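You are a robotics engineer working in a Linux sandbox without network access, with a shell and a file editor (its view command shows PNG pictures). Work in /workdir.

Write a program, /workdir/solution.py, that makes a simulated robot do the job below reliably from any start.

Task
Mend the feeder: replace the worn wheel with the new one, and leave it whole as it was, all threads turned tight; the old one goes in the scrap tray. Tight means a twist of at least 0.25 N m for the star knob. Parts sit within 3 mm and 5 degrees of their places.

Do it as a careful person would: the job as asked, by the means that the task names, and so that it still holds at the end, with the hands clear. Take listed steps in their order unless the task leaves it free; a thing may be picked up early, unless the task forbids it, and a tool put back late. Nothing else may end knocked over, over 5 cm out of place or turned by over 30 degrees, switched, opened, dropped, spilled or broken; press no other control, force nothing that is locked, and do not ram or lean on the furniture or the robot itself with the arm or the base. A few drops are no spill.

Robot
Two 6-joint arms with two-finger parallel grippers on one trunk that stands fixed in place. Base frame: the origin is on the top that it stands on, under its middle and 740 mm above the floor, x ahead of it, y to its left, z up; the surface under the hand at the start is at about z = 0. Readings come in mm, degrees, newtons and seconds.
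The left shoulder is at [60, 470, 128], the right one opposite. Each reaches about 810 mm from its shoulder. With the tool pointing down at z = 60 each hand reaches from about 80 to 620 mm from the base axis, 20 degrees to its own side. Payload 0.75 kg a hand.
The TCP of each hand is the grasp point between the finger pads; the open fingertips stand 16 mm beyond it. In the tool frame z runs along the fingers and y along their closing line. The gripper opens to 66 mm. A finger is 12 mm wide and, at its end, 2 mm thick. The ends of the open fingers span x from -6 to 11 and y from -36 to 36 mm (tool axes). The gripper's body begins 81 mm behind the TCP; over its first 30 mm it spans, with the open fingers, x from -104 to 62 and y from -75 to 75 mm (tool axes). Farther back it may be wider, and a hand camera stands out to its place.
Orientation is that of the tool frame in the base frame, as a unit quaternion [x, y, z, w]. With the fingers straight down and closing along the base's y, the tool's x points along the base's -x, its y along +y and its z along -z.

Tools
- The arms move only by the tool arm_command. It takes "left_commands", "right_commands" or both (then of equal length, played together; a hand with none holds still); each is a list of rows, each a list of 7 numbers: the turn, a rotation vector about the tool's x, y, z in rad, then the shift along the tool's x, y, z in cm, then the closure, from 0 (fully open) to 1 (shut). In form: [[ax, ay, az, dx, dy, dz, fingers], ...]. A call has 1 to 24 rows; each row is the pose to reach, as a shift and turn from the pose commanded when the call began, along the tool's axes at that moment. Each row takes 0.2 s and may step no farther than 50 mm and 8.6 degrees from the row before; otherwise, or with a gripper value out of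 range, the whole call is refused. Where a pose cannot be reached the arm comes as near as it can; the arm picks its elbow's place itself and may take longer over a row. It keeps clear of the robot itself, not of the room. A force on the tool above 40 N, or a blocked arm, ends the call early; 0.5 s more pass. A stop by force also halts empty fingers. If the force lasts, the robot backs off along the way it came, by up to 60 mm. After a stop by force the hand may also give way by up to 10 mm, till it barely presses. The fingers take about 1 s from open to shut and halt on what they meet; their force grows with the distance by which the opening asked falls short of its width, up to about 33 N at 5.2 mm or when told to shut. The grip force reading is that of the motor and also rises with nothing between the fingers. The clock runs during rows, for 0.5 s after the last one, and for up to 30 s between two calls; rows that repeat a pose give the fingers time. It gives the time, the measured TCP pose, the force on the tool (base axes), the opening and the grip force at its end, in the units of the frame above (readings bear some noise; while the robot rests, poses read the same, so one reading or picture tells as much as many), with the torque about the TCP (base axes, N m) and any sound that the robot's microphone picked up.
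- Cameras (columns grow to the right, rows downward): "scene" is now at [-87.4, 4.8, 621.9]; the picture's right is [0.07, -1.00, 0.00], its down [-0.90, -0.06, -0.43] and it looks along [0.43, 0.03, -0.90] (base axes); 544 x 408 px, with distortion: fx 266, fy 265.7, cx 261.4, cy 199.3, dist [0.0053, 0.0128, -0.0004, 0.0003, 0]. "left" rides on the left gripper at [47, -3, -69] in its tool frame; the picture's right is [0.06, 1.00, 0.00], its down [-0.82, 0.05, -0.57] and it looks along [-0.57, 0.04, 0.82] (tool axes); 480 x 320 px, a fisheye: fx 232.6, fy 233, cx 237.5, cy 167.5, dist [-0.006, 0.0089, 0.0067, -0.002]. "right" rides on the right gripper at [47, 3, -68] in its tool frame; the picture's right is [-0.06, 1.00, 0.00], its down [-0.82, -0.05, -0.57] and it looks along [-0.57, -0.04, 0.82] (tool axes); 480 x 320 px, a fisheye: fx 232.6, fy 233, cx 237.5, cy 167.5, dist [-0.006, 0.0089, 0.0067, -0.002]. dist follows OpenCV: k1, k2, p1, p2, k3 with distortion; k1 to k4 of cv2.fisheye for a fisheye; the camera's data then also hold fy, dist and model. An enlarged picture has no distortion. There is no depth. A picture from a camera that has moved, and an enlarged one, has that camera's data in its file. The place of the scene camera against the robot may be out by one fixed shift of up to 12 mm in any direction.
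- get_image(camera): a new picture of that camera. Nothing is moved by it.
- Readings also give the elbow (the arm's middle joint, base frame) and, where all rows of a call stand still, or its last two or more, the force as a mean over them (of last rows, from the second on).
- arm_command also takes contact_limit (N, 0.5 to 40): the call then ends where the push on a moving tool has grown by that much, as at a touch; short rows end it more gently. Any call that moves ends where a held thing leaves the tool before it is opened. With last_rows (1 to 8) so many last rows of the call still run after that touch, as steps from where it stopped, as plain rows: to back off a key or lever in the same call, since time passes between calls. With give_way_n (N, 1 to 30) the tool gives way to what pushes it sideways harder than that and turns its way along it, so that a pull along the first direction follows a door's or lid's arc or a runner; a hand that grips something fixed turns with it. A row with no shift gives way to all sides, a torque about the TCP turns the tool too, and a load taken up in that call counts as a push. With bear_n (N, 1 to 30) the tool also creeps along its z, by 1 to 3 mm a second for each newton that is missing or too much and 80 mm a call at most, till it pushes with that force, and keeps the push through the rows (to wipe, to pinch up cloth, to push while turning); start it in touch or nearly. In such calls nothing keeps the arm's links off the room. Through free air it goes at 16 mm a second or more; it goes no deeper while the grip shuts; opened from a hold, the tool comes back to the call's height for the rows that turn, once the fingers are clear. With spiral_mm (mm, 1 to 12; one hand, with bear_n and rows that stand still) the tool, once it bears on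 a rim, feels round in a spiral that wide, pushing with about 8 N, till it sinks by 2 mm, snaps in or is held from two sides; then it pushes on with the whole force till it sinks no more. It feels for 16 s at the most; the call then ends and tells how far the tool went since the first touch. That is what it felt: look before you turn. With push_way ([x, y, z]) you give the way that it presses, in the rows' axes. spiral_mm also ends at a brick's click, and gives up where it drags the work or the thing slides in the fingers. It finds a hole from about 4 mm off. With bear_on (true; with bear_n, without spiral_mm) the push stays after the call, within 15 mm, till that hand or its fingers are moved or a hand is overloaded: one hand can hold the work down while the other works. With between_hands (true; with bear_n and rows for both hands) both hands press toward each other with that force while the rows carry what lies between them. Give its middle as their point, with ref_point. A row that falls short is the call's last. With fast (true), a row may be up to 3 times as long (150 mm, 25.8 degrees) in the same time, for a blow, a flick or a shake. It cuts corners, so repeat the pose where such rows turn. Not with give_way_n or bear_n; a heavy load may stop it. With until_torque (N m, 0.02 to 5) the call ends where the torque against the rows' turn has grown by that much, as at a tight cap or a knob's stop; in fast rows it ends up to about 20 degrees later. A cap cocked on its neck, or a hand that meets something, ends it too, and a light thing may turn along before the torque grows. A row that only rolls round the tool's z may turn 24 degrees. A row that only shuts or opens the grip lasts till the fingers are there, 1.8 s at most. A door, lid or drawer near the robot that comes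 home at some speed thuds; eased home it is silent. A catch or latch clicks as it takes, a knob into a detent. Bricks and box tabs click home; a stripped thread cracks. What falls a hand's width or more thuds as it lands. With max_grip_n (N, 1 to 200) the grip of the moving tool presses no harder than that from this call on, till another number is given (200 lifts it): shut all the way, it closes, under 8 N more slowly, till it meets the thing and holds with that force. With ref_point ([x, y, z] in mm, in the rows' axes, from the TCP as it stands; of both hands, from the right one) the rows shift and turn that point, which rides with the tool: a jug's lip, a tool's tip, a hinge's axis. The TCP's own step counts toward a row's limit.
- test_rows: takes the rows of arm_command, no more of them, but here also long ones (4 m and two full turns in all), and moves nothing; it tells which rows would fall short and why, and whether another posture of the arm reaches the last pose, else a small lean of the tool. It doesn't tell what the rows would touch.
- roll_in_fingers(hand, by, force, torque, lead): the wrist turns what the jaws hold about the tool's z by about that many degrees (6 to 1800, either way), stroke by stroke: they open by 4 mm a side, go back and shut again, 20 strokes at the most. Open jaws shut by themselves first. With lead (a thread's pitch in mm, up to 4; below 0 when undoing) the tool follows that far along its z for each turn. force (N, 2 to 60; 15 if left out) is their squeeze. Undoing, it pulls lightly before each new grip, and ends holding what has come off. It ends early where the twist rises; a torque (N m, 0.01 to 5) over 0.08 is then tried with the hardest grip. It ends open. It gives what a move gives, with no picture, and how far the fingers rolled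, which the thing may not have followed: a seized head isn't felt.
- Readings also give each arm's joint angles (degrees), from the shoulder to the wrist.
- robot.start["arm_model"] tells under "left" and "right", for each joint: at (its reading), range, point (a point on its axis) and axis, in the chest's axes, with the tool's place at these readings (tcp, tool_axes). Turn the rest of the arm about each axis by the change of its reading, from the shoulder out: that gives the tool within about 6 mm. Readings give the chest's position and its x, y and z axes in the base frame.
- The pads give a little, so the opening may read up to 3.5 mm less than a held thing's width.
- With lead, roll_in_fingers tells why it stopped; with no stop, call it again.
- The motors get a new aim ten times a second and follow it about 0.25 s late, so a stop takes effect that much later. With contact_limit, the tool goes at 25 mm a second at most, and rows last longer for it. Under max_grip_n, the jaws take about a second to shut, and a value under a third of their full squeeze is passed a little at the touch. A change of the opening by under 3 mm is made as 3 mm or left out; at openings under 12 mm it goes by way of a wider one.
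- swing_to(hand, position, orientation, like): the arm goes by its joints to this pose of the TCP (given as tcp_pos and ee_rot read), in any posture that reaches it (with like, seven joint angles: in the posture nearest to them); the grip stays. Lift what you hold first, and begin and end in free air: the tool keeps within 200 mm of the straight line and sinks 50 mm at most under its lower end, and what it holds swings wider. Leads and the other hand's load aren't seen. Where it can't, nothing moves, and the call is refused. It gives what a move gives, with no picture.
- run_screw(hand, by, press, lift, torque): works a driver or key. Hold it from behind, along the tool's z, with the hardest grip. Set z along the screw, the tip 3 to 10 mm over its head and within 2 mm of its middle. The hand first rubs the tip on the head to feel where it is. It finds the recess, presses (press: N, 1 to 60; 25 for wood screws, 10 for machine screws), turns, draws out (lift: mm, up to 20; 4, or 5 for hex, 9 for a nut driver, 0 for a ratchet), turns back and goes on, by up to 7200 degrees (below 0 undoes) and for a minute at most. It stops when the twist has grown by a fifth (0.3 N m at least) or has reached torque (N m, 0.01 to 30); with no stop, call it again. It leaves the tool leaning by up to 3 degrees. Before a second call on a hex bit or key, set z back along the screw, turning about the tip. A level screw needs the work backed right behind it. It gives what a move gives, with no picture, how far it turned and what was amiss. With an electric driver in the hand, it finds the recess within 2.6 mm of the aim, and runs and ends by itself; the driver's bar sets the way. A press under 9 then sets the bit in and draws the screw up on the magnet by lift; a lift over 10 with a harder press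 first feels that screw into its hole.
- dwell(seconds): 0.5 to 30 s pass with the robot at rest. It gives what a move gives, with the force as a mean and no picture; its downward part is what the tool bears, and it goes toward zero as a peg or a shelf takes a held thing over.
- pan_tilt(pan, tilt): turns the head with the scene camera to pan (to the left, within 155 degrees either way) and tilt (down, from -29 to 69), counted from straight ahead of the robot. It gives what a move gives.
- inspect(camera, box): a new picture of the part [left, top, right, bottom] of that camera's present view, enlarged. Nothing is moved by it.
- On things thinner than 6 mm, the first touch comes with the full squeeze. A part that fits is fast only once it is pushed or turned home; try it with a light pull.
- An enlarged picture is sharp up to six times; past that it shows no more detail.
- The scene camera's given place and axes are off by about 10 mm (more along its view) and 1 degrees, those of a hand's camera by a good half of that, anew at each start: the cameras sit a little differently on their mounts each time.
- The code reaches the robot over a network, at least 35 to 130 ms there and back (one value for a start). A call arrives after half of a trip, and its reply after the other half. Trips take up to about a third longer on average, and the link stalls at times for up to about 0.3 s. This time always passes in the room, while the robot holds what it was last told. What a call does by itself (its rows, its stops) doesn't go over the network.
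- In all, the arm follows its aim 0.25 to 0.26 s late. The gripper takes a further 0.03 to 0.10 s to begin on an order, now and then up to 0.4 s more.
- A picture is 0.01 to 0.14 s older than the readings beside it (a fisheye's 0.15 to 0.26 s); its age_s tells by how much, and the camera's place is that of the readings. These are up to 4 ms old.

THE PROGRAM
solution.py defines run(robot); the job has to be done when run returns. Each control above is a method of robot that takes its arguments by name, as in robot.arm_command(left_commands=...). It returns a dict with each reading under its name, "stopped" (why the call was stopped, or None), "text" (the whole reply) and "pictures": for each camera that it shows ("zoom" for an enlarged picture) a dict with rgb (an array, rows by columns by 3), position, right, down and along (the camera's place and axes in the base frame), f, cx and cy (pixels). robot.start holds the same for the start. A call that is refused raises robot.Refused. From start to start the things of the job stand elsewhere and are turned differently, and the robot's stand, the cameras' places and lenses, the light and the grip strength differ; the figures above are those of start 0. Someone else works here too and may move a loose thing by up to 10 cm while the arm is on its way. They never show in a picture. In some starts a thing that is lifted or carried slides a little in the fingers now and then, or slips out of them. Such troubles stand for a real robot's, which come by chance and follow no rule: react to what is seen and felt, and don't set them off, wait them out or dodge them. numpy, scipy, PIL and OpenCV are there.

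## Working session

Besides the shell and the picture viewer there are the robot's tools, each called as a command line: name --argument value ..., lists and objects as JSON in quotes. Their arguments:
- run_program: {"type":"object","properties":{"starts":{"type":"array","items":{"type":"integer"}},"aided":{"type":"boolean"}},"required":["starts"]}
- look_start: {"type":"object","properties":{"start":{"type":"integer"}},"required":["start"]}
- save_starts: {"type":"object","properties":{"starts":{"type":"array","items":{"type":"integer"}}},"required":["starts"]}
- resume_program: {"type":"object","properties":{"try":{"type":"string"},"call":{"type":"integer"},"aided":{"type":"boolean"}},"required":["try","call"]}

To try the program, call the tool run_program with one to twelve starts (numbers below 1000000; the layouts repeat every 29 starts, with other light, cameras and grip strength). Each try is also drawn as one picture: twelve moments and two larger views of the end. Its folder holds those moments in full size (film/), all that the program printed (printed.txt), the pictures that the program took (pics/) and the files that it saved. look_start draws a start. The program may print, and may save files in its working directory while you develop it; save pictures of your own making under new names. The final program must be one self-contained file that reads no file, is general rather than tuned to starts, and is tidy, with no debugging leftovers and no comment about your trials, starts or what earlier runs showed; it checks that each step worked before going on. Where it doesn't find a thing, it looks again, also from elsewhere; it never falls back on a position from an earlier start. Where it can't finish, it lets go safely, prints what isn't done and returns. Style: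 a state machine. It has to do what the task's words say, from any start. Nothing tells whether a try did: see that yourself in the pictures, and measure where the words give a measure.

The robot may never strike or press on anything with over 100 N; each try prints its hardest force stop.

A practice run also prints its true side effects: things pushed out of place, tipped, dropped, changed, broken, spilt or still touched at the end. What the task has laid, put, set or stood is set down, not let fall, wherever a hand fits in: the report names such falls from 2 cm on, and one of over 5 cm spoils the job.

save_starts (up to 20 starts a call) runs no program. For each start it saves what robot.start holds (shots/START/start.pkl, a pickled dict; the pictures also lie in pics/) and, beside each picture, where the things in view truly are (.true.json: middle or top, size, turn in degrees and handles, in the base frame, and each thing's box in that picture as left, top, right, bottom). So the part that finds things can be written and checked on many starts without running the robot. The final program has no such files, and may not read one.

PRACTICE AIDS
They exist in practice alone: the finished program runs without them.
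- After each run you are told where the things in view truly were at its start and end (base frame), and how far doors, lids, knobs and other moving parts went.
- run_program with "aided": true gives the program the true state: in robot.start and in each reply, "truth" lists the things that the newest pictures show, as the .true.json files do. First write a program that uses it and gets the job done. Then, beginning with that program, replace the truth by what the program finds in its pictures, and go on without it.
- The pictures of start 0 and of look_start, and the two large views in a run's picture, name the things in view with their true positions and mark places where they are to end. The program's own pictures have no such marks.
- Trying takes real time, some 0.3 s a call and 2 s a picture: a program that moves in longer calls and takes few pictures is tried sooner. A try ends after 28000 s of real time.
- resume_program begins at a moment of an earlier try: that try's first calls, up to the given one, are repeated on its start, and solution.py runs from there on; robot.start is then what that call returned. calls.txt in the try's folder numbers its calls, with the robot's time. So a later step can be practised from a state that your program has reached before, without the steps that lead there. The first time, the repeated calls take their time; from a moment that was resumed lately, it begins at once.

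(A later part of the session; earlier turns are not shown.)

```bash
cd /workdir && cat src/f_bench.py
```

```text
# ---------------------------------------------------------------- the bench

def looked_up(image, points):
    """The values of a grid, or of a stack of grids 10 mm apart, at points."""
    cells = np.clip(np.round((points[..., :2] - GRID_CORNER) / CELL), 0, np.subtract(GRID_SHAPE, 1)).astype(int)
    levels = (np.clip((points[..., 2] - 4) // 10, 0, len(image) - 1).astype(int),) if image.ndim == 3 else ()
    return image[(*levels, cells[..., 0], cells[..., 1])]


class Room:
    """The free space over the bench, for judging tool poses."""

    def __init__(self, heights):
        self.free = np.array([depth_in(heights <= z) - depth_in(heights > z) for z in range(0, 280, 10)])

    def clearance(self, poses, points):
        return looked_up(self.free, carry(poses, points)).min(-1)

    def crowding(self, tools, skin):
        """A cost for tool poses that bring the fingers or the hand close to something."""
        return excess(-self.clearance(tools, skin), -14, 9) + excess(-self.clearance(tools, HAND), -45, 30)

    def effort(self, arm, part, tools):
        """A cost for working on a part from these tool poses."""
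        return (arm.chain.strain(raised(tools, part.entry + 25)) + excess(180 - tilt_of(tools), 0, 25)
                + self.crowding(tools, Fingers(part.opening).skin()))


class Bench:
    """Where the things stand, and what room they leave."""

    def __init__(self, arms):
        self.poses, self.seated = {}, {KNOB, PLATE, WORN_WHEEL}
        self.bare, self.clutter = np.zeros(GRID_SHAPE, bool), np.zeros(GRID_SHAPE, np.float32)
        self.robot = np.zeros(GRID_SHAPE, np.float32)
        mast = [(32, z + 70, (-0.45 * z, 0)) for z in range(0, 280, 20)]
        for radius, height, centre in mast + [(60, 200, arm.chain.shoulder[:2]) for arm in arms]:
            paint(self.robot, circle(radius, *centre), height)

    def things(self):
        """The poses of all things whose place is known."""
        seated = {part: self.poses[FEEDER] @ part.seat for part in self.seated} if FEEDER in self.poses else {}
        return {**self.poses, **seated}

    def forget(self, thing):
        self.poses.pop(thing, None)
        self.seated.discard(thing)

    def in_tray(self, T):
        return TRAY in self.poses and np.all(np.abs((inv(self.poses[TRAY]) @ T)[:2, 3]) < (75, 60))

    def floor(self, T):
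        return TRAY.floor if self.in_tray(T) else 0.0

    # -- seeing

    def sight(self, lens, camera, thing, T, doubt, blockers=()):
        """Fit a thing that is expected at pose T, with this covariance, to a new enlarged picture."""
        expected, deviation = inv(camera) @ T, np.sqrt(doubt.diagonal())
        search = np.clip(2.5 * deviation[:2].max(), 4.0, 32.0)
        step = np.degrees(5 / thing.radius)
        count = int(min(thing.period / 2, 2 * np.degrees(deviation[5])) / step + 0.4)
        depths = (0, -15, 15) if deviation[2] > 0.04 * norm(expected[:3, 3]) else (0,)
        others = {other: inv(camera) @ P for other, P in self.things().items()
                  if other is not thing and apart(P, T) < 220}

        def hiding(seen):
            poses = {**others, **{part: seen @ part.seat for part in self.seated if thing is FEEDER}}
            return [*blockers] + [planes for other, P in poses.items() for planes in placed(other.hull, P, 1.5)]

        shot = lens.shoot(carry(expected, thing.bounds), search)
        guesses = variants(expected, step * np.arange(-count, count + 1), depths)
        seen = best_fit(thing, shot, guesses, turned(doubt, camera), hiding(expected), search).T
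        fits = [Fit(thing, shot, seen @ twin, seen @ twin, spread(20, 5), hiding(seen), 1.5 if twin is SAME else 3.0)
                for twin in thing.twins]
        return max(fits, key=lambda fit: fit.share)

    def find(self, view, thing):
        """Look for a thing where it last stood and at the patches of its colour. Returns whether it was found."""
        last = self.poses.get(thing)
        others = [P for other, P in self.things().items() if other is not thing and isinstance(other, Part)]
        cover = depth_in(~view.bare())
        places = [(T @ flat(yaw=turn), 4 if thing.period == 180 else 180) for T in view.patches(thing)
                  for turn in ((0, 180) if thing is FEEDER else (0,))
                  if looked_up(cover, T[:3, 3]) < thing.radius + 50]
        for T, swing in ([] if last is None else [(last, 5)]) + places:
            T = levelled(T, self.floor(T) if isinstance(thing, Part) else 0.0)
            fit = self.sight(view.lens, view.camera, thing, T, spread((10, 10, 8), (1, 1, swing)), view.blockers)
            seen = view.camera @ fit.T
            eye, ray = view.camera[:3, 3], seen[:3, 3] - view.camera[:3, 3]
            found = flat(*(eye + ray * (T[2, 3] - eye[2]) / ray[2]), yaw_of(seen))
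            taken = isinstance(thing, Part) and any(apart(found, P) < 25 for P in others)
            if fit.good and tilt_of(seen) < 12 and not taken:
                self.poses[thing] = self.feeder_way(view, found, last) if thing is FEEDER else found
                return True
        return False

    def feeder_way(self, view, T, last):
        """The feeder's pose with its ends told apart: as before, or else by the knob."""
        if last is None:
            doubt = spread((3, 3, 4), (1, 1, 40))
            shares = [self.sight(view.lens, view.camera, KNOB, T @ flat(yaw=turn) @ KNOB.seat, doubt).share
                      for turn in (0, 180)]
            return T @ flat(yaw=180 * np.argmax(shares))
        T = T @ flat(yaw=180 * (abs(wrap(yaw_of(T) - yaw_of(last))) > 90))
        return last if apart(T, last) < 4 and abs(wrap(yaw_of(T) - yaw_of(last))) < 2 else T

    def map_clutter(self, view):
        """Take all that is neither table nor a known thing to rise steeply from its edge."""
        self.bare, known = view.bare(), np.zeros(GRID_SHAPE, np.uint8)
        for thing, T in self.things().items():
            paint(known, view.silhouette(thing, T), 1)
        unknown = (~self.bare & ~cv2.dilate(known, disc(28)).astype(bool)).astype(np.uint8)
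        self.clutter = 2.5 * depth_in(cv2.morphologyEx(unknown, cv2.MORPH_OPEN, disc(10)))

    # -- planning

    def heights(self, without=None):
        """How high the known things stand."""
        heights = np.zeros(GRID_SHAPE, np.float32)
        blocks = [corners for thing, T in self.things().items() if thing is not without
                  for corners in (carry(T, corners_of(block)) for block in thing.blocks)]
        for corners in sorted(blocks, key=lambda corners: corners[:, 2].max()):
            paint(heights, corners, float(np.floor(corners[:, 2].max())))
        return heights

    def room(self, without=None):
        return Room(np.max([self.heights(without), self.clutter, self.robot], 0))

    def route(self, arm, goal):
        """Tool poses that lead to a goal: over the known things, and round the tall ones."""
        start, skin, room = arm.tool, arm.skin(), self.room()
        under = cv2.dilate(self.heights(), disc(28)) + (18 if arm.calibrated else 30)
        routes = []
        for bow in np.array([0, 1, -1, 2, -2]) * min(50.0, apart(start, goal) / 5):
            poses = arm.chain.arc(start, goal, bow)
            points = carry(poses, skin)
            need = (looked_up(under, points) - points[..., 2]).max(1)
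            poses[:, 2, 3] += np.maximum(need - apart(poses[:, None], poses), 0).max(1)
            cost = room.crowding(poses, skin) + arm.chain.strain(poses)
            routes.append((cost.max() + cost.mean() + abs(bow) / 300, poses))
        poses = min(routes, key=lambda route: route[0])[1]
        return bridged([start, poses[0]], 15.0) + list(poses[1:]) + bridged([poses[-1], goal], 10.0)

    def spots(self, radius):
        """Places on the bare table that leave this much room."""
        places = GRID[::4, ::4][depth_in(self.bare & (self.heights() == 0))[::4, ::4] > radius]
        return places[(places[:, 0] > 60) & (places[:, 0] < 450) & (np.abs(places[:, 1]) < 420)]

    def spot_for(self, arm, taker=None):
        """Where the arm had best set its load down: in reach of the taker, or else out of the way."""
        part, room = arm.load, self.room()
        places = self.spots(part.foot[:, 1].max() + 8)
        if not len(places):
            raise Trouble("no free place on the table")
        poses = np.array([flat(*place) for place in places])[:, None] @ [flat(yaw=yaw) for yaw in range(0, 360, 20)]
        rim = np.minimum(looked_up(depth_in(self.bare), carry(poses, part.foot)).min(-1), room.clearance(poses, part.foot))
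        cost = (room.effort(arm, part, poses @ inv(arm.held)) + excess(-rim, -60, 50) + excess(-rim, -15, 5)
                + apart(poses, arm.tool) / 800)
        if taker:
            cost += room.effort(taker, part, poses[:, :1] @ part.grasps).min(1)[:, None]
        else:
            cost += excess(-np.abs(poses[..., 1, 3]), -150, 200)
        return poses[cheapest(cost)]
```

```bash
cd /workdir && sed -n 1,330p src/g_job.py
```

```text
# ---------------------------------------------------------------- handling the parts

TIGHT, TIGHTENING = 0.25, 0.45  # N m: what is asked, and what is aimed at
STROKE = KNOB.period
RISE = THREAD_PITCH * STROKE / 360
MOST_STROKES = int(2 * THREAD_LENGTH / RISE)


class Hands:
    """The two arms at work on the bench. One works at a time, while the other is parked."""

    def __init__(self, robot):
        self.arms = [Arm(robot, "right"), Arm(robot, "left")]
        self.bench = Bench(self.arms)

    @property
    def feeder(self):
        return self.bench.poses[FEEDER]

    def travel(self, arm, goal):
        """Take the load, or else the tool, to a pose."""
        if not arm.aim_known:
            arm.move(raised(arm.tool @ arm.held, max(0.0, 135 - arm.tool[2, 3])))
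            arm.regain_aim()
        arm.follow(self.bench.route(arm, goal @ inv(arm.held)))

    def park(self, arm):
        if not arm.parked:
            self.travel(arm, arm.rest)
            arm.parked = True

    def ready(self, arm):
        """Clear the way for an arm, and see that its camera's place is known."""
        for other in self.arms:
            if other is not arm:
                self.park(other)
        if not arm.calibrated:
            self.calibrate(arm)

    # -- looking

    def calibrate(self, arm):
        """Find the camera's place on the hand from the look of the open fingers against the bare table."""
        places = self.bench.spots(20)
        backs = np.array([[downward(*place, 100, yaw) for yaw in range(0, 360, 45)] for place in places])
        tools = backs @ flat(70)
        cost = (arm.chain.strain(tools) + self.bench.room().crowding(tools, arm.skin())
                + excess(-looked_up(depth_in(self.bench.bare), backs[..., :3, 3]), -120, 80))
        arm.grip(FULL_OPENING)
        for _ in range(4):
            best = cheapest(cost)
            self.travel(arm, tools[best])
            fingers, nominal, doubt = Fingers(arm.opening), inv(arm.mount), spread(6, 0.6)
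            shot = arm.lens.shoot(carry(nominal, [[0, -48, 0], [0, 48, 0], [9, 0, 16], [-15, 0, -10]]), 12)
            seen = best_fit(fingers, shot, variants(nominal, depths=(0, -8, 8)), doubt, [], 14).T
            seen = pose(seen[:3, 3], nominal[:3, :3])
            fit = Fit(fingers, shot, seen, seen, doubt, [], 1.5)
            if fit.good:
                arm.mount, arm.calibrated = inv(fit.T), True
                return
            cost += apart(backs, backs[best]) < 60
        raise Trouble(f"the {arm.side} camera does not show its fingers clearly")

    def sight(self, arm, thing, T, slacks):
        """Fit a thing near pose T by the hand's camera, searching more widely each time. Returns None if in vain."""
        for slack in slacks:
            doubt = slack if thing is arm.load else slack + arm.doubt_at(T)
            fit = self.bench.sight(arm.lens, arm.camera, thing, T, doubt, arm.blockers(thing))
            if fit.good:
                return fit
        return None

    def see_feeder(self, arm):
        """Correct the arm by the look of the feeder."""
        fit = self.sight(arm, FEEDER, self.feeder, [spread(1, 0.5), spread(10, 3)])
        if fit is None:
            raise Trouble("the feeder is not where it was")
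        arm.correct(fit, self.feeder)

    def see_seated(self, arm, part, height=0.0):
        """The pose, in the feeder's frame, of a part that is expected so high above its seat; None if not seen."""
        swing = 40 if part is KNOB else 2
        fit = self.sight(arm, part, self.feeder @ raised(part.seat, height),
                         [spread(1, (1, 1, swing)), spread((4, 4, 10), (3, 3, swing))])
        return fit and inv(self.feeder) @ arm.camera @ fit.T

    def see_loose(self, arm, thing, slack):
        """Place a thing that stands on the bench by the hand's camera, and correct the arm's height and lean by it."""
        T = self.bench.poses[thing]
        fit = self.sight(arm, thing, T, [spread((mm, mm, 1), (1, 1, turn)) for mm, turn in (slack, (14, 30))])
        if fit is None:
            self.bench.forget(thing)
            raise Trouble(f"the {thing.name} is not where it was")
        arm.correct(fit, levelled(arm.camera @ fit.T, T[2, 3]), [2, 3, 4])
        self.bench.poses[thing] = levelled(arm.camera @ fit.T, T[2, 3])

    def see_load(self, arm, needed=True):
        """Check that the load is still held, and measure how it sits in the fingers."""
        if not arm.holds(arm.load):
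            raise Trouble(f"the {arm.load.name} has left the fingers")
        swing = 20 if arm.load is KNOB else 6
        fit = self.sight(arm, arm.load, arm.tool @ arm.held, [spread(2, (3, 3, swing)), spread(6, (10, 10, 30))])
        if fit:
            arm.held = arm.mount @ fit.T
        elif needed:
            raise Trouble(f"the camera does not show how the {arm.load.name} sits in the fingers")

    # -- taking

    def efforts(self, arm, part, poses):
        """The cost of each of the part's grasps, at the best of these poses."""
        return self.bench.room(part).effort(arm, part, np.array(poses)[:, None] @ part.grasps).min(0)

    def fetch(self, part, onward):
        """Take a part up with the arm that suits what comes next, which onward gives as a cost for each arm.

        Where no grasp suits both ends, the part is first passed on by way of the table.
        """
        onward = np.array([cost + np.zeros(len(part.grasps)) for cost in onward])
        for relays in range(3):
            here = np.array([self.efforts(arm, part, [self.bench.things()[part]]) for arm in self.arms])
            if relays == 2 or (here + onward).min() < here.min() + onward.min() + 1.5:
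                break
            giver, taker = self.arms[cheapest(here)[0]], self.arms[cheapest(onward)[0]]
            self.pick(giver, part, 0.0)
            self.set_down(giver, self.bench.spot_for(giver, taker))
        index = cheapest(here + onward)[0]
        self.pick(self.arms[index], part, onward[index])
        return self.arms[index]

    def pick(self, arm, part, onward):
        """Look at a part from above, then from close by, grip it and lift it clear."""
        self.ready(arm)
        arm.grip(part.opening)
        turning = 0.0
        for height, slack in ((70, (8, 8)), (34, (2, 3))):
            T = self.bench.things()[part]
            choice = part.grasps[np.argmin(self.efforts(arm, part, [T]) + onward + turning)]
            self.travel(arm, raised(T @ choice, height))
            if part in self.bench.seated:
                self.see_feeder(arm)
            else:
                self.see_loose(arm, part, slack)
            turning = excess(np.abs(wrap(yaw_of(self.bench.things()[part] @ part.grasps) - yaw_of(arm.tool))), 0, 60)
        goal = self.bench.things()[part] @ choice
        if norm(gap(arm.chain.within_reach(goal), goal)) > 10:
            raise Trouble(f"the {part.name} is out of reach")
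        arm.move(raised(goal, 26))
        arm.settle(raised(goal, 26), FAIR * (1, 1, 3, 1, 1, 0.5))
        if arm.slide(goal, push=8, mm=6.0) > 2.5:
            raise Trouble(f"the fingers met something beside the {part.name}")
        arm.settle(goal, FAIR, tries=4)
        arm.grip(0)
        if not arm.holds(part):
            raise Trouble(f"the fingers missed the {part.name}")
        if not self.lift(arm, part.entry + 8 if part in self.bench.seated else 12):
            raise Trouble(f"the {part.name} does not come up")
        self.take_over(arm, part, inv(choice))

    def lift(self, arm, height):
        """Draw the hand straight up, stirring where its part sticks. Returns whether it came up."""
        goal = raised(arm.tool @ arm.held, height)
        for stir in (0.5, 1.0, 1.5):
            if arm.slide(goal, push=16, mm=4.0) < 6:
                return True
            arm.wiggle(stir)
        arm.relax()
        return False

    def take_over(self, arm, part, held):
        self.bench.forget(part)
        arm.load, arm.held = part, held
        self.see_load(arm, needed=False)

    # -- putting

    def let_go(self, arm, opening):
        arm.relax()
        arm.load, arm.held = None, SAME
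        arm.grip(opening)

    def set_down(self, arm, target):
        """Stand the load on the table or in the tray, by feel."""
        part = arm.load
        self.travel(arm, raised(target, 22))
        self.see_load(arm, needed=False)
        arm.move(raised(target, 18))
        arm.slide(raised(target, -15), push=5)
        T = arm.tool @ arm.held
        if abs(T[2, 3] - target[2, 3]) > 10:
            arm.move(raised(T, 20))
            raise Trouble(f"the {part.name} found no ground where it was to stand")
        self.let_go(arm, min(part.opening, part.width + 11))
        self.bench.poses[part] = levelled(T, target[2, 3])
        arm.move(raised(arm.tool, 45))
        self.see_loose(arm, part, (4, 5))

    def put_on(self, arm, goal, entry, leeway):
        """Line the load up by sight and lower it over the pins, to within the leeway of a pose on the feeder."""
        part, hover = arm.load, raised(goal, entry + 4)
        above = raised(goal, entry + 16)
        self.travel(arm, flat(*(above @ inv(arm.held))[:2, 0] * -30) @ above)
        self.see_feeder(arm)
        for _ in range(4):
            self.see_load(arm)
            arm.move(raised(hover, 4))
            self.see_feeder(arm)
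            self.see_load(arm)
            arm.settle(hover, FINE)
            for stir in (0.6, 1.0, 1.5, 0.0):
                if arm.slide(raised(goal, -5), push=9) - 5 < leeway:
                    return
                if stir:
                    arm.wiggle(stir)
            arm.relax()
            if not self.lift(arm, arm.miss(raised(hover, 6))[2]):
                break
        raise Trouble(f"the {part.name} does not go home")

    def fit(self, part):
        """Bring a wheel or the plate to its seat and see that it lies there."""
        seats = np.array([self.feeder @ part.seat @ flat(yaw=yaw) for yaw in range(0, 360, part.period)])
        arm = self.fetch(part, [self.efforts(arm, part, seats) for arm in self.arms])
        seat = seats[np.argmin(self.bench.room().effort(arm, part, seats @ inv(arm.held)))]
        self.put_on(arm, seat, part.entry, 2.0)
        self.let_go(arm, part.opening)
        self.bench.seated.add(part)
        arm.move(raised(arm.tool, 45))
        self.check_seat(arm, part)

    def check_seat(self, arm, part):
        self.see_feeder(arm)
        seen = self.see_seated(arm, part)
        if seen is None or norm(gap(seen, part.seat)[:3]) > 2.5 or tilt_of(seen) > 4:
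            raise Trouble(f"the {part.name} does not lie in its seat")

    # -- the knob

    def knob_sector(self, arm):
        """The cost and the lowest yaw of the sector in which an arm best makes its strokes on the knob."""
        yaws = np.arange(0, 360, 12)
        cost = self.bench.room(KNOB).effort(arm, KNOB, np.array([self.over_knob(yaw, 0) for yaw in yaws]))
        worst = np.max([np.roll(cost, -k) for k in range(-2, STROKE // 12 + 1)], 0)
        return worst.min(), yaws[np.argmin(worst)]

    def over_knob(self, yaw, height):
        """The tool's pose for gripping the knob when that stands so high above its seat."""
        return downward(*(self.feeder @ raised(KNOB.seat, height) @ KNOB.grasps[0])[:3, 3], yaw)

    def reach_knob(self, arm, yaw):
        """Bring the open fingers round the knob. Returns its height above its seat."""
        self.ready(arm)
        arm.grip(KNOB.opening)
        for height in (70, 36):
            self.travel(arm, self.over_knob(yaw, height))
            self.see_feeder(arm)
        height = self.knob_height(arm, THREAD_LENGTH / 2)
        goal = self.over_knob(yaw, height)
        arm.settle(raised(goal, 24), FAIR * (1, 1, 3, 1, 1, 1))
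        if arm.slide(goal, push=8, mm=6.0) > 2.5:
            raise Trouble("the fingers met something beside the star knob")
        self.see_feeder(arm)
        return height

    def knob_height(self, arm, expected):
        seen = self.see_seated(arm, KNOB, expected)
        if seen is None or apart(seen, KNOB.seat) > 4:
            raise Trouble("the star knob is not on its stud")
        return seen[2, 3] - KNOB.seat[2, 3]

    def grip_knob(self, arm, yaw, height):
        """Turn the open fingers to a yaw, centre them on the knob and shut them. Returns the knob's height."""
        arm.grip(KNOB.opening)
        turn = arm.chain.roll_of(arm.tool) - arm.chain.roll_of(self.over_knob(yaw, height))
        if abs(turn) > 3:
            arm.roll(turn)
        height = self.knob_height(arm, height)
        if norm(arm.miss(self.over_knob(yaw, height)) / FAIR) > 1.3:
            arm.settle(self.over_knob(yaw, height), FAIR, tries=4)
        arm.grip(0)
        if not arm.holds(KNOB):
            raise Trouble("the fingers missed the star knob")
        return height

    def pull_tight(self, arm, running):
        """Turn the gripped knob on by small steps till its twist, beyond the running one, is reached. Returns it."""
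        twists = [0.0, 0.0, 0.0]
        while len(twists) < 35 and np.median(twists[-3:]) < TIGHTENING:
            arm.play([arm.aim @ flat(yaw=1.5)] * 3)
            twists.append(arm.torque[2] - running)
        return np.median(twists[-3:])


# ---------------------------------------------------------------- the job

TRIES_A_STATE = 5


class State(Enum):
    CLEAR_VIEW = "clear the view"
    SURVEY = "survey the bench"
    SEARCH = "search with the hand cameras"
    UNDO_KNOB = "take the star knob off"
    LIFT_PLATE = "take the bridge plate off"
    SCRAP_WHEEL = "put the worn wheel in the scrap tray"
    FIT_WHEEL = "fit the new wheel"
    FIT_PLATE = "put the bridge plate back"
    START_KNOB = "put the star knob back"
    TIGHTEN_KNOB = "tighten the star knob"
    RECOVER = "free the hands"
    DONE = "done"
    GIVE_UP = "give up"


# The things whose place a step has to know, besides the feeder's.
NEEDS = {State.UNDO_KNOB: [TRAY, NEW_WHEEL], State.SCRAP_WHEEL: [TRAY, WORN_WHEEL], State.FIT_WHEEL: [NEW_WHEEL],
         State.FIT_PLATE: [PLATE], State.START_KNOB: [KNOB]}


class Job:
    """The state machine. Each state is a method of its name that returns the next state."""

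    def __init__(self, robot):
        self.robot, self.scene = robot, Lens(robot, "scene")
        self.hands = Hands(robot)
        self.arms, self.bench = self.hands.arms, self.hands.bench
        self.tight = False
```

```bash
cd /workdir && sed -n 331,800p src/g_job.py
```

```text
    def run(self):
        state, failures = State.CLEAR_VIEW, Counter()
        while state not in (State.DONE, State.GIVE_UP):
            try:
                state = getattr(self, state.name.lower())()
            except (Trouble, self.robot.Refused) as trouble:
                print(f"Could not {state.value}: {trouble}.")
                failures[state] += 1
                state = State.RECOVER if failures[state] < TRIES_A_STATE else State.GIVE_UP
        if state is State.DONE:
            print("The feeder is mended.")
        else:
            self.give_up()

    def steps_left(self):
        """What remains to be done, in order, by where the parts are."""
        seated, worn = self.bench.seated, self.bench.poses.get(WORN_WHEEL)
        mended = NEW_WHEEL in seated
        due = {State.UNDO_KNOB: KNOB in seated and not mended,
               State.LIFT_PLATE: PLATE in seated and not mended,
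               State.SCRAP_WHEEL: worn is None or not self.bench.in_tray(worn),
               State.FIT_WHEEL: not mended,
               State.FIT_PLATE: not (mended and PLATE in seated),
               State.START_KNOB: not (mended and KNOB in seated),
               State.TIGHTEN_KNOB: not self.tight}
        return [step for step in due if due[step]]

    def missing(self):
        """The things that the next step needs and whose place is not known."""
        needs = [FEEDER] + NEEDS.get((self.steps_left() + [None])[0], [])
        return [thing for thing in needs if thing not in self.bench.things()]

    # -- finding the things

    def clear_view(self):
        self.robot.pan_tilt(pan=0, tilt=62)
        for arm in self.arms:
            arm.move(flat(-40, 0, max(0.0, 290 - arm.tool[2, 3])) @ arm.tool, 25.0)
            self.hands.park(arm)
        return State.SURVEY

    def survey(self):
        for arm in self.arms:
            self.hands.park(arm)
        view = View(self.scene)
        for thing in (FEEDER, TRAY, NEW_WHEEL, WORN_WHEEL, PLATE, KNOB):
            if thing not in self.bench.seated:
                self.bench.find(view, thing)
        self.bench.map_clutter(view)
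        return State.SEARCH if self.missing() else (self.steps_left() + [State.DONE])[0]

    def search(self):
        """Pass the hands over the bench, looking from both sides."""
        for arm in self.arms:
            self.hands.ready(arm)
            side = np.sign(arm.chain.shoulder[1])
            for x, y, yaw in ((170, 300, 180), (300, 300, 90), (280, 110, 45), (170, 90, 135), (280, 90, 0), (280, 200, -20)):
                self.hands.travel(arm, downward(x, side * y, 190, side * yaw))
                view = View(arm.lens, arm.camera, arm.blockers(None))
                if all([self.bench.find(view, thing) for thing in self.missing()]):
                    return self.steps_left()[0]
        raise Trouble("cannot find the " + " and the ".join(thing.name for thing in self.missing()))

    # -- taking the feeder apart

    def undo_knob(self):
        hands = self.hands
        arm = min(self.arms, key=hands.knob_sector)
        yaw = hands.knob_sector(arm)[1]
        height, near_end = hands.reach_knob(arm, yaw), 0
        for _ in range(MOST_STROKES):
            height = hands.grip_knob(arm, yaw, height)
            arm.roll(STROKE)
            near_end += height > THREAD_LENGTH - 5 * RISE
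            if near_end > 5:
                if arm.slide(raised(arm.tool, KNOB.entry - height + 10), push=min(near_end - 1, 12), mm=2.5) < 5:
                    hands.take_over(arm, KNOB, inv(KNOB.grasps[0]))
                    hands.set_down(arm, self.bench.spot_for(arm))
                    return State.SURVEY
                arm.relax()
        raise Trouble("it does not come off its thread")

    def lift_plate(self):
        arm = self.hands.fetch(PLATE, [0, 0])
        self.hands.set_down(arm, self.bench.spot_for(arm))
        return State.SURVEY

    def scrap_wheel(self):
        hands, bench = self.hands, self.bench
        inside = np.array([flat(x, y, TRAY.floor, yaw) for x in (-20, 0, 20) for y in (-10, 0, 10)
                           for yaw in range(0, 360, 15)])
        arm = hands.fetch(WORN_WHEEL, [hands.efforts(arm, WORN_WHEEL, bench.poses[TRAY] @ inside) for arm in self.arms])
        cost = bench.room().effort(arm, WORN_WHEEL, bench.poses[TRAY] @ inside @ inv(arm.held))
        place = inside[np.argmin(cost + apart(inside, SAME) / 100)]
        hands.travel(arm, raised(bench.poses[TRAY] @ place, 100))
        hands.see_loose(arm, TRAY, (8, 3))
        hands.set_down(arm, bench.poses[TRAY] @ place)
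        return State.SURVEY

    # -- putting it together

    def fit_wheel(self):
        self.hands.fit(NEW_WHEEL)
        return State.SURVEY

    def fit_plate(self):
        self.hands.fit(PLATE)
        return State.SURVEY

    def start_knob(self):
        hands = self.hands
        arm = hands.fetch(KNOB, [hands.knob_sector(arm)[0] for arm in self.arms])
        turned_to = yaw_of(hands.over_knob(hands.knob_sector(arm)[1] + STROKE, 0) @ arm.held)
        start = flat(*(hands.feeder @ raised(KNOB.seat, THREAD_LENGTH))[:3, 3], turned_to)
        hands.put_on(arm, start, KNOB.entry - THREAD_LENGTH, 2.5)
        self.bench.seated.add(KNOB)
        arm.load, arm.held = None, SAME
        arm.roll(-STROKE, 8, until_torque=0.3)
        hands.let_go(arm, KNOB.opening)
        arm.move(raised(arm.tool, 30))
        return State.TIGHTEN_KNOB

    def tighten_knob(self):
        hands = self.hands
        arm = min(self.arms, key=hands.knob_sector)
        yaw = hands.knob_sector(arm)[1] + STROKE
        height, running = hands.reach_knob(arm, yaw), []
        for _ in range(MOST_STROKES):
            height = hands.grip_knob(arm, yaw, height)
            if not arm.roll(-STROKE, 8, until_torque=0.3):
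                running.append(arm.torque[2])
            elif height < 2.0:
                twist = hands.pull_tight(arm, np.median(running[-7:] or [0.2]))
                arm.grip(KNOB.opening)
                arm.move(raised(arm.tool, 30))
                hands.travel(arm, hands.over_knob(yaw - STROKE / 2, 40))
                hands.check_seat(arm, KNOB)
                if twist < (TIGHT + TIGHTENING) / 2:
                    raise Trouble(f"its twist is only {twist:.2f} N m")
                print(f"The star knob is tight, with {twist:.2f} N m.")
                self.tight = True
                return State.SURVEY
        raise Trouble("it does not run down its thread")

    # -- after trouble

    def recover(self):
        """Set down what is still held, and draw the fingers off what they were at."""
        for arm in self.arms:
            if arm.load and arm.holds(arm.load):
                self.hands.set_down(arm, self.bench.spot_for(arm))
            elif not arm.parked:
                self.hands.let_go(arm, min(arm.opening + 12, FULL_OPENING))
                arm.move(raised(arm.tool, 30))
        return State.SURVEY

    def give_up(self):
        """Lower any load till it rests, let go, move away and tell what is left."""
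        for arm in self.arms:
            try:
                if arm.load and arm.holds(arm.load):
                    arm.slide(levelled(arm.tool @ arm.held, -15), push=5)
                if not arm.parked:
                    self.hands.let_go(arm, min(arm.opening + 12, FULL_OPENING))
                    self.hands.park(arm)
            except (Trouble, self.robot.Refused) as trouble:
                print(f"Could not free the {arm.side} hand: {trouble}.")
        print("Not done: " + "; ".join(step.value for step in self.steps_left()) + ".")


def run(robot):
    Job(robot).run()
```

```bash
cd /workdir && cat dev/fake.py; cat dev/hooks.py; cat dev/stat.py; cat mk.sh; ls runs
```

```text
"""A crude kinematic stand-in for the robot, to check the planner and code paths offline."""
import sys,pickle,glob,json,os,time
src=''.join(open(f).read() for f in sorted(glob.glob('/workdir/src/[a-z]_*.py')))+open('/workdir/dev/hooks.py').read()
open('/tmp/all.py','w').write(src); exec(compile(src,'/tmp/all.py','exec'))
def truth_of(n):
    T={}
    for f in glob.glob(f'/workdir/shots/{n}/pics/*.true.json'):
        d=json.load(open(f)); d=d if isinstance(d,list) else d.get('things',d)
        T.update({t['name']:t for t in d if 'centre' in t})
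    return T
class FR:
    class Refused(Exception): pass
    def __init__(s,n):
        s.start=pickle.load(open(f'/workdir/shots/{n}/start.pkl','rb')); t=truth_of(n)
        g=lambda k:flat(*t[k]['centre'][:2],0,t[k]['yaw'])
        F=g('strap feeder'); s.P={FEEDER:F,NEW_WHEEL:g('new wheel'),TRAY:g('scrap tray') if 'scrap tray' in t else {2:flat(215,140,0,-85),5:flat(230,100,0,-82)}[n]}
        for p in (KNOB,PLATE,WORN_WHEEL): s.P[p]=F@p.seat
        s.ch={h:Chain(s.start['arm_model'][h],s.start['chest position']) for h in('left','right')}
        s.q={h:np.radians(s.start[h+'_joint angles'])[JOINTS] for h in s.ch}
        s.sag=np.radians([0,-1.2,-.4,0,0,0]); s.band=np.radians([.35,.6,.5,.2,.25,.4])
        s.aim={h:s.ch[h].forward(s.q[h]+s.sag)[0] for h in s.ch}; s.gap={h:66. for h in s.ch}; s.held={h:None for h in s.ch}; s.F={h:0 for h in s.ch}; s.tq=0.15
        s.thread=0.0; s.lim={h:np.radians(s.start['arm_model'][h]['range'])[JOINTS] for h in s.ch}; s.qs=[]; s.rows=0; s.minmast=1e9
    def reply(s,stopped=None):
        r={'stopped':stopped,'text':''}
        for h in s.ch:
            T=s.ch[h].forward(s.q[h])[0]
            r.update({h+'_tcp_pos':T[:3,3],h+'_ee_rot':Rotation.from_matrix(T[:3,:3]).as_quat(),h+'_joint angles':np.insert(np.degrees(s.q[h]),2,0),h+'_finger_gap':s.gap[h],h+'_force':[0,0,s.F[h]],h+'_torque':[0,0,s.tq]})
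        return r
    def go(s,h,aim):
        c=s.ch[h]; qa=c.inverse(aim,s.q[h]); old=c.forward(s.q[h])[0]
        assert norm(gap(c.forward(qa)[0],aim)*LEVER)<2,('unreachable',aim)
        q=np.clip(s.q[h],qa-s.sag-s.band,qa-s.sag+s.band); T=c.forward(q)[0]; s.F[h]=0; s.aim[h]=aim
        if np.any(qa<s.lim[h][:,0]) or np.any(qa>s.lim[h][:,1]): print('!!LIMIT',h,np.degrees(qa))
        if s.held[h]:
            p,H=s.held[h]; W=T@H; S=s.P[FEEDER]@p.seat; lo,hi=0,1e9
            if apart(W,S)<6:
                lo=S[2,3]
                if p is KNOB:
                    s.thread+=wrap(yaw_of(T)-yaw_of(old))/360*1.25 if s.P[p][2,3]<lo+8.5 else 0; s.thread=min(s.thread,8)
                    s.tq=0.15+max(0,-s.thread)*10; lo+=s.thread; hi=lo if s.thread<8 else 1e9
            dz=np.clip(W[2,3],lo,hi)-W[2,3]; s.F[h]=2*dz
            if dz: q=c.inverse(raised(T,dz),q); T=c.forward(q)[0]
            s.P[p]=T@H
        s.q[h]=q; s.qs.append(np.degrees(q)); s.rows+=1; s.minmast=min(s.minmast,norm(carry(T,HAND)[:,:2],axis=1).min())
    def arm_command(s,until_torque=None,**k):
        (key,rows),=k.items(); h=key.split('_')[0]; a0=s.aim[h]; last=SAME; assert len(rows)<=24
        for r in rows:
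            S=pose(np.array(r[3:6])*10,rot(r[:3])); d=gap(SAME,inv(last)@S); last=S
            assert norm(d[:3])<=50 and (np.degrees(norm(d[3:]))<=8.6 or (norm(d[3:5])<1e-6 and abs(np.degrees(d[5]))<=24)),d
            s.go(h,a0@S); T=s.ch[h].forward(s.q[h])[0]
            if r[6]==1 and not s.held[h]:
                s.gap[h]=0
                for p in (KNOB,PLATE,WORN_WHEEL,NEW_WHEEL):
                    if norm((s.P[p]@p.grasps[0])[:3,3]-T[:3,3])<9: s.held[h]=(p,inv(T)@s.P[p]); s.gap[h]=p.width; break
            elif r[6]<1: s.held[h]=None; s.gap[h]=66*(1-r[6])
            if until_torque and s.tq>0.45: return s.reply('the torque grew')
        return s.reply()
    def swing_to(s,hand,position,orientation,like): s.go(hand,pose(position,Rotation.from_quat(orientation).as_matrix())); return s.reply()
    def pan_tilt(s,**k): return s.reply()
    def get_image(s,camera): return {'pictures':s.start['pictures']}
class FF:
    good=True; count=100
    def __init__(s,T,share): s.T,s.cov,s.share=T,spread(.2,.2),share; s.good=share>.5
def fsight(self,lens,camera,thing,T,doubt,blockers=()):
    P=R.P[thing]; P=P@flat(yaw=-round((yaw_of(P)-yaw_of(T))/thing.period)*thing.period)
    return FF(inv(camera)@P,1.0 if apart(P,T)<35 else 0.2)
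Bench.sight=fsight
View.patches=lambda s,thing,count=4:[levelled(R.P[thing])]
Lens.shoot=lambda s,*a:None
def best_fit(model,shot,guesses,*a): return FF(guesses[0],1)
Fit=lambda m,s,T,*a:FF(T,1)
_mc=Bench.map_clutter
def mc(self,view):
    if not self.bare.any(): _mc(self,view); self.clutter[GRID[...,0]<250]*=1
Bench.map_clutter=mc
if __name__=='__main__':
    os.chdir('/tmp')
    for n in map(int,sys.argv[1:]):
        R=FR(n); print('#########',n); run(R); qs=np.array(R.qs); print('RESULT',n,'rows',R.rows,'mast',round(R.minmast),'qmin',qs.min(0).round(),'qmax',qs.max(0).round())


# ======== development hooks
import pickle, time, traceback
np.set_printoptions(precision=2, suppress=True, linewidth=240)
FITS, LOG = [], []
import builtins
_TR = []
def print(*a, **k):
    line = ' '.join(str(x) for x in a); _TR.append(line)
    if globals().get('LOUD') or not line.startswith((' ', '==', 'right sag', 'left sag')): builtins.print(line[:160])
CALLS = [0]
def deg6(v): return np.r_[v[:3], np.degrees(v[3:])]
def p4(T): return None if T is None else np.r_[T[:3, 3], yaw_of(T)]
_si = Shot.__init__
def _init(self, p): _si(self, p); self.raw = p['rgb']
Shot.__init__ = _init
def keep(tag, f, **more):
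    s = f.shot
    FITS.append(dict(tag=tag, model=getattr(f.model, 'name', 'fingers'), half=getattr(f.model, 'half', 0), T=f.T, cov=f.cov, share=f.share, count=f.count, good=f.good, blockers=f.blockers,
                     jpg=cv2.imencode('.png', s.raw)[1], f=s.f, centre=s.centre, **more))
_sight = Bench.sight
def sight(self, lens, camera, thing, T, doubt, blockers=()):
    t = time.process_time(); f = _sight(self, lens, camera, thing, T, doubt, blockers)
    keep(lens.name, f, expected=inv(camera) @ T, doubt=doubt, camera=camera)
    print(f'    [{CALLS[0]}] #{len(FITS)-1} {lens.name} sees {thing.name} {f.share:.2f}/{f.count}{"" if f.good else " BAD"} off', deg6(gap(T, camera @ f.T)), 'sd', deg6(np.sqrt(np.diag(turned(f.cov, inv(camera))))), f'exp {np.sqrt(doubt[0,0]):.1f} {time.process_time()-t:.1f}s')
    return f
Bench.sight = sight
_bf = best_fit
def best_fit(model, *a):
    f = _bf(model, *a)
    if isinstance(model, Fingers): keep('fingers', f); print(f'    #{len(FITS)-1} fingers {f.share:.2f}/{f.count}', inv(f.T)[:3, 3])
    return f
def traced(cls, name, show):
    old = getattr(cls, name)
    def new(self, *a, **k):
        r = old(self, *a, **k); print(f'   [{CALLS[0]}] {name}', *show(self, r, *a, **k)); return r
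    setattr(cls, name, new)
traced(Arm, 'slide', lambda s, r, goal, push, mm=3: (s.side, f'left {r:.1f} push {push}', s.miss(goal), 'F', s.force, 'drag', np.array(s.drags[1][-3:]), np.array(s.drags[-1][-3:])))
traced(Arm, 'settle', lambda s, r, goal, tol, tries=8: (s.side, s.miss(goal), 'F', s.force))
traced(Arm, 'wiggle', lambda s, r, d: (d, p4(s.tool), 'F', s.force))
traced(Arm, 'roll', lambda s, r, d, *a, **k: (f'{d:.0f}', r, 'gap', s.opening, 'F', s.force, 'T', s.torque))
traced(Arm, 'regain_aim', lambda s, r: (s.side, np.degrees(s.lag), np.degrees(s.sag)))
traced(Hands, 'travel', lambda s, r, arm, goal: (arm.side, p4(goal @ inv(arm.held)), 'miss', arm.miss(goal), f'J7 {arm.chain.roll_of(arm.tool):.0f} stretch {norm(arm.chain.wrist(arm.read)):.0f} gap {arm.opening}'))
traced(Hands, 'see_load', lambda s, r, arm, needed=1: (deg6(gap(SAME, downward(0, 0, 0, 0) @ arm.held @ flat(yaw=-yaw_of(downward(0, 0, 0, 0) @ arm.held)))), f'{yaw_of(downward(0,0,0,0) @ arm.held):.1f}', 'gap', arm.opening))
traced(Hands, 'knob_height', lambda s, r, *a: (f'{r:.2f}',))
traced(Hands, 'pull_tight', lambda s, r, arm, running: (f'{r:.2f} running {running:.2f}',))
traced(Bench, 'spot_for', lambda s, r, arm, taker=None: (arm.load.name, p4(r), taker and taker.side))
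traced(Bench, 'find', lambda s, r, view, thing: (thing.name, r, p4(s.poses.get(thing))))
for _n in [s.name.lower() for s in State if s is not State.DONE]:
    def _wrap(name, old):
        def new(self):
            print(f'== [{CALLS[0]}] {name}  t={time.time()-T0:.0f}s'); STATES.append((CALLS[0], name, snapshot(self))); return old(self)
        return new
    setattr(Job, _n, _wrap(_n, getattr(Job, _n)))
STATES = []
THINGS = {t.name: t for t in (FEEDER, TRAY, KNOB, PLATE, NEW_WHEEL, WORN_WHEEL)}
def snapshot(job):
    import copy
    arms = [{k: copy.deepcopy(v) for k, v in a.__dict__.items() if k not in ('robot', 'chain', 'lens', 'load')} | {'load': a.load and a.load.name} for a in job.arms]
    b = job.bench
    return dict(arms=arms, poses={t.name: T.copy() for t, T in b.poses.items()}, seated=[t.name for t in b.seated], bare=np.packbits(b.bare), clutter=b.clutter.astype(np.float16), job={k: v for k, v in job.__dict__.items() if isinstance(v, (bool, int, float))})
class Counted:
    def __init__(s, robot): s._r = robot
    def __getattr__(s, k):
        v = getattr(s._r, k)
        if k in ('start', 'Refused'): return v
        def call(**kw):
            CALLS[0] += 1; r = v(**kw)
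            if r.get('stopped'): print(f'   [{CALLS[0]}] STOPPED', r['stopped'])
            snd = [l for l in r.get('text', '').split('\n') if 'sound' in l or 'hear' in l]
            if snd: print(f'   [{CALLS[0]}] SOUND', snd)
            return r
        return call
_pl = Arm.play
def _play(self, aims, **o):
    try: return _pl(self, aims, **o)
    finally: LOG.append((CALLS[0], self.side, self.q.copy(), self.lag, np.r_[self.force, self.torque], self.sag.copy(), self.band.copy(), self.tool @ self.held, self.opening, self.aim_known))
Arm.play = _play
def run(robot):
    global T0; T0 = time.time()
    job = Job(Counted(robot))
    try: job.run()
    except Exception: traceback.print_exc(); print(traceback.format_exc())
    finally:
        for a in job.arms: print(a.side, 'sag', np.degrees(a.sag), 'band', np.degrees(a.band))
        print('calls', CALLS[0], f'real {time.time()-T0:.0f}s cpu {time.process_time():.0f}s')
        open('trace.txt', 'w').write('\n'.join(_TR)); pickle.dump(FITS, open('fits.pkl', 'wb')); pickle.dump(LOG, open('log.pkl', 'wb')); pickle.dump(STATES, open('states.pkl', 'wb'))
exec(open('/workdir/dev/lib.py').read())
import re,collections
def trace(d):
    return open(d+'/trace.txt').read() if os.path.exists(d+'/trace.txt') else open(d+'/printed.txt').read()
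S=collections.defaultdict(list)
for run in sys.argv[1:]:
  for d in sorted(glob.glob(f'/workdir/runs/{int(run):03d}_start*'),key=lambda d:int(d.split('start')[-1])):
    n=d.split('start')[-1]; t=trace(d); ev=[]
    for l in t.split('\n'):
        m=re.search(r'#(\d+) (\w+) sees ([a-z ]+) ([\d.]+)/(\d+)( BAD)?',l)
        if m:
            if not m.group(6): S[('scene' if m.group(2)=='scene' else 'hand',m.group(3))].append((float(m.group(4)),int(m.group(5)),f'{run}:{n}#{m.group(1)}'))
            elif int(m.group(1))>2: ev.append(f'#{m.group(1)} {m.group(2)} {m.group(3)} {m.group(4)}/{m.group(5)}')
        if re.search('Could not|SOUND|wiggle|Not done|Traceback|search  t',l) or ('STOPPED' in l and 'torque' not in l): ev.append(l.strip()[:110])
    print(f'{run}:{n}',re.findall(r'calls \d+',t),'; '.join(ev)[:900])
for k in sorted(S):
    v=sorted(S[k]); print(k,len(v),'median',v[len(v)//2][0],'low',v[:3],'mincount',min(x[1] for x in v))
#!/bin/bash
cd /workdir; cat src/[a-z]_*.py "$@" > solution.py; python3 -m py_compile solution.py
003_start2
004_start0
005_start7
006_start0
006_start21
006_start24
006_start5
007_start0
007_start24
008_start0
009_start0
010_start0
011_start0
012_start0
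013_start0
014_start0
015_start0
015_start1
016_start0
016_start1
016_start2
016_start3
017_start0
017_start2
018_start10
018_start11
018_start12
018_start13
018_start14
018_start15
018_start4
018_start5
018_start6
018_start7
018_start8
018_start9
```

```bash
cd /workdir && timeout 500 python3 dev/fake.py 20 2>&1 | tail -15; grep -n "start_knob" -A60 /tmp/trace.txt | head -120
```

```text
######### 20
Could not tighten the star knob: the star knob is not on its stud.
Could not tighten the star knob: the star knob is not on its stud.
Could not tighten the star knob: the star knob is not on its stud.
Could not tighten the star knob: the star knob is not on its stud.
Could not tighten the star knob: the star knob is not on its stud.
Not done: tighten the star knob.
calls 503 real 9s cpu 9s
RESULT 20 rows 1723 mast 72 qmin [ -3. -34.  74.  -1.  44. -24.] qmax [ 84.  34. 149.   1. 102.  96.]
221:== [363] start_knob  t=6s
222-   [365] travel right [ 183.63 -311.98   91.   -159.98] miss [-1.46 -0.5   0.04  0.2  -0.08 -0.05] J7 32 stretch 262 gap 50.0
223-   [366] travel right [ 184.07 -311.48   55.   -159.98] miss [-1.26 -0.6   0.19  0.2  -0.08 -0.03] J7 32 stretch 243 gap 50.0
224-   [368] settle right [-0.09  0.74  1.27  0.41 -0.25 -0.01] F [0 0 0]
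225-   [372] slide right left -0.6 push 8 [ 0.25  1.18  0.62  0.5  -0.32 -0.01] F [0 0 0] drag [-0. -0. -0.] [0 0 0]
226-   [376] settle right [-0.11  0.71  0.63  0.24 -0.12 -0.01] F [0 0 0]
227-   [381] slide right left 0.5 push 16 [-0.   -0.    0.52 -0.   -0.   -0.  ] F [0. 0. 0.] drag [-0. -0. -0.] [0 0 0]
228-   [381] see_load [  0.03  -0.63 -20.37   0.03  -0.22   0.  ] -0.0 gap 35.5
229-   [382] travel right [ 105.69 -140.12  119.67 -120.  ] miss [-1.41 -0.74  0.03  0.07  0.06  0.34] J7 22 stretch 388 gap 35.5
230-   [382] see_load [  0.05  -1.02 -20.36  -0.86  -0.39  -0.  ] -0.0 gap 35.5
231-   [383] see_load [  0.04  -1.03 -20.35  -0.87  -0.39  -0.  ] -0.0 gap 35.5
232-   [384] settle right [-0.16 -0.22 -0.41  0.08 -0.02 -0.  ] F [0. 0. 0.]
233-   [389] slide right left 5.3 push 9 [-0.09  0.27 -5.3   0.26 -0.05 -0.01] F [0.   0.   9.37] drag [-0. -0. -0.] [0.   0.   2.59]
234-   [390] roll -72 False gap 35.5 F [0.   0.   8.87] T [0.   0.   0.15]
235-== [393] tighten_knob  t=7s
236-   [394] travel right [  90.17 -165.74  157.8  -120.  ] miss [ 0.65 -0.3   3.93  0.65  0.01  0.01] J7 24 stretch 385 gap 50.0
237-   [395] travel right [  90.17 -165.74  123.8  -120.  ] miss [ 0.54 -1.46 -0.21  0.03  0.07 -0.01] J7 24 stretch 368 gap 50.0
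238-   [395] knob_height 7.75
239-   [396] settle right [-0.1  -0.28 -1.11 -0.03  0.08  0.14] F [0 0 0]
240-   [400] slide right left -0.5 push 8 [ 0.14  0.18  0.45  0.38 -0.02  0.24] F [0 0 0] drag [-0. -0. -0.] [0 0 0]
241-   [400] knob_height 7.75
242-   [402] roll -72 False gap 35.5 F [ 0.    0.   -0.07] T [0.   0.   0.15]
243-   [404] roll 71 False gap 50.0 F [0 0 0] T [0.   0.   0.15]
244-   [404] knob_height 7.50
245-   [406] roll -72 False gap 35.5 F [ 0.    0.   -0.06] T [0.   0.   0.15]
246-   [408] roll 72 False gap 50.0 F [0 0 0] T [0.   0.   0.15]
247-   [408] knob_height 7.26
248-   [410] roll -72 False gap 35.5 F [ 0.    0.   -0.04] T [0.   0.   0.15]
249-   [412] roll 72 False gap 50.0 F [0 0 0] T [0.   0.   0.15]
250-   [412] knob_height 7.01
251-   [414] roll -72 False gap 35.5 F [ 0.    0.   -0.04] T [0.   0.   0.15]
252-   [416] roll 72 False gap 50.0 F [0 0 0] T [0.   0.   0.15]
253-   [416] knob_height 6.76
254-   [418] roll -72 False gap 35.5 F [ 0.    0.   -0.06] T [0.   0.   0.15]
255-   [420] roll 72 False gap 50.0 F [0 0 0] T [0.   0.   0.15]
256-   [420] knob_height 6.51
257-   [422] roll -72 False gap 35.5 F [ 0.    0.   -0.07] T [0.   0.   0.15]
258-   [424] roll 72 False gap 50.0 F [0 0 0] T [0.   0.   0.15]
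259-   [424] knob_height 6.27
260-   [426] roll -72 False gap 35.5 F [ 0.    0.   -0.06] T [0.   0.   0.15]
261-   [428] roll 72 False gap 50.0 F [0 0 0] T [0.   0.   0.15]
262-   [428] knob_height 6.02
263-   [430] roll -72 False gap 35.5 F [ 0.    0.   -0.04] T [0.   0.   0.15]
264-   [432] roll 72 False gap 50.0 F [0 0 0] T [0.   0.   0.15]
265-   [432] knob_height 5.77
266-   [434] roll -72 False gap 35.5 F [ 0.    0.   -0.04] T [0.   0.   0.15]
267-   [436] roll 72 False gap 50.0 F [0 0 0] T [0.   0.   0.15]
268-   [436] knob_height 5.53
269-   [438] roll -72 False gap 35.5 F [ 0.    0.   -0.06] T [0.   0.   0.15]
270-   [440] roll 72 False gap 50.0 F [0 0 0] T [0.   0.   0.15]
271-   [440] knob_height 5.28
272-   [442] roll -72 False gap 35.5 F [ 0.    0.   -0.07] T [0.   0.   0.15]
273-   [444] roll 72 False gap 50.0 F [0 0 0] T [0.   0.   0.15]
274-   [444] knob_height 5.03
275-   [446] roll -72 False gap 35.5 F [ 0.    0.   -0.06] T [0.   0.   0.15]
276-   [448] roll 72 False gap 50.0 F [0 0 0] T [0.   0.   0.15]
277-   [448] knob_height 4.78
278-   [450] roll -72 False gap 35.5 F [ 0.    0.   -0.04] T [0.   0.   0.15]
279-   [452] roll 72 False gap 50.0 F [0 0 0] T [0.   0.   0.15]
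280-   [452] knob_height 4.54
281-   [454] roll -72 False gap 35.5 F [ 0.    0.   -0.04] T [0.   0.   0.15]
```

```bash
cd /workdir && tail -60 /tmp/trace.txt
```

```text
   [452] roll 72 False gap 50.0 F [0 0 0] T [0.   0.   0.15]
   [452] knob_height 4.54
   [454] roll -72 False gap 35.5 F [ 0.    0.   -0.04] T [0.   0.   0.15]
   [456] roll 72 False gap 50.0 F [0 0 0] T [0.   0.   0.15]
   [456] knob_height 4.29
   [458] roll -72 False gap 35.5 F [ 0.    0.   -0.06] T [0.   0.   0.15]
   [460] roll 72 False gap 50.0 F [0 0 0] T [0.   0.   0.15]
   [460] knob_height 4.04
   [462] roll -72 False gap 35.5 F [ 0.    0.   -0.07] T [0.   0.   0.15]
   [464] roll 72 False gap 50.0 F [0 0 0] T [0.   0.   0.15]
   [464] knob_height 3.80
   [466] roll -72 False gap 35.5 F [ 0.    0.   -0.06] T [0.   0.   0.15]
   [468] roll 72 False gap 50.0 F [0 0 0] T [0.   0.   0.15]
Could not tighten the star knob: the star knob is not on its stud.
== [468] recover  t=7s
== [471] survey  t=7s
   [472] travel right [ 239.9 -479.3  230.   180. ] miss [-1.92 -0.75  3.75 -0.1  -1.03 -0.01] J7 -3 stretch 353 gap 62.0
   [473] find feeder True [ 158. -161.    0. -176.]
   [473] find scrap tray True [264. 155.   0. -71.]
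   [473] find worn wheel True [261.   154.36   4.   -56.17]
== [473] tighten_knob  t=7s
   [475] travel right [  90.17 -165.74  157.8  -120.  ] miss [-1.11  0.74  1.78  0.44  0.02 -0.03] J7 24 stretch 385 gap 50.0
   [476] travel right [  90.17 -165.74  123.8  -120.  ] miss [-1.32 -1.27 -0.21  0.03  0.06  0.06] J7 24 stretch 368 gap 50.0
Could not tighten the star knob: the star knob is not on its stud.
== [476] recover  t=8s
== [479] survey  t=8s
   [480] travel right [ 239.9 -479.3  230.   180. ] miss [-1.92 -0.75  3.75 -0.1  -1.03 -0.01] J7 -3 stretch 353 gap 62.0
   [481] find feeder True [ 158. -161.    0. -176.]
   [481] find scrap tray True [264. 155.   0. -71.]
   [481] find worn wheel True [261.   154.36   4.   -56.17]
== [481] tighten_knob  t=8s
   [483] travel right [  90.17 -165.74  157.8  -120.  ] miss [-1.11  0.74  1.78  0.44  0.02 -0.03] J7 24 stretch 385 gap 50.0
   [484] travel right [  90.17 -165.74  123.8  -120.  ] miss [-1.32 -1.27 -0.21  0.03  0.06  0.06] J7 24 stretch 368 gap 50.0
Could not tighten the star knob: the star knob is not on its stud.
== [484] recover  t=8s
== [487] survey  t=8s
   [488] travel right [ 239.9 -479.3  230.   180. ] miss [-1.92 -0.75  3.75 -0.1  -1.03 -0.01] J7 -3 stretch 353 gap 62.0
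   [489] find feeder True [ 158. -161.    0. -176.]
   [489] find scrap tray True [264. 155.   0. -71.]
   [489] find worn wheel True [261.   154.36   4.   -56.17]
== [489] tighten_knob  t=8s
   [491] travel right [  90.17 -165.74  157.8  -120.  ] miss [-1.11  0.74  1.78  0.44  0.02 -0.03] J7 24 stretch 385 gap 50.0
   [492] travel right [  90.17 -165.74  123.8  -120.  ] miss [-1.32 -1.27 -0.21  0.03  0.06  0.06] J7 24 stretch 368 gap 50.0
Could not tighten the star knob: the star knob is not on its stud.
== [492] recover  t=8s
== [495] survey  t=8s
   [496] travel right [ 239.9 -479.3  230.   180. ] miss [-1.92 -0.75  3.75 -0.1  -1.03 -0.01] J7 -3 stretch 353 gap 62.0
   [497] find feeder True [ 158. -161.    0. -176.]
   [497] find scrap tray True [264. 155.   0. -71.]
   [497] find worn wheel True [261.   154.36   4.   -56.17]
== [497] tighten_knob  t=9s
   [499] travel right [  90.17 -165.74  157.8  -120.  ] miss [-1.11  0.74  1.78  0.44  0.02 -0.03] J7 24 stretch 385 gap 50.0
   [500] travel right [  90.17 -165.74  123.8  -120.  ] miss [-1.32 -1.27 -0.21  0.03  0.06  0.06] J7 24 stretch 368 gap 50.0
Could not tighten the star knob: the star knob is not on its stud.
== [500] give_up  t=9s
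   [503] travel right [ 239.9 -479.3  230.   180. ] miss [-1.92 -0.75  3.75 -0.1  -1.03 -0.01] J7 -3 stretch 353 gap 62.0
Not done: tighten the star knob.
right sag [ 0.   -0.46 -0.52  0.    0.    0.  ] band [0.25 0.46 0.42 0.18 0.22 0.3 ]
left sag [ 0.   -0.46 -0.52  0.    0.    0.  ] band [0.25 0.46 0.42 0.18 0.22 0.3 ]
calls 503 real 9s cpu 9s
```

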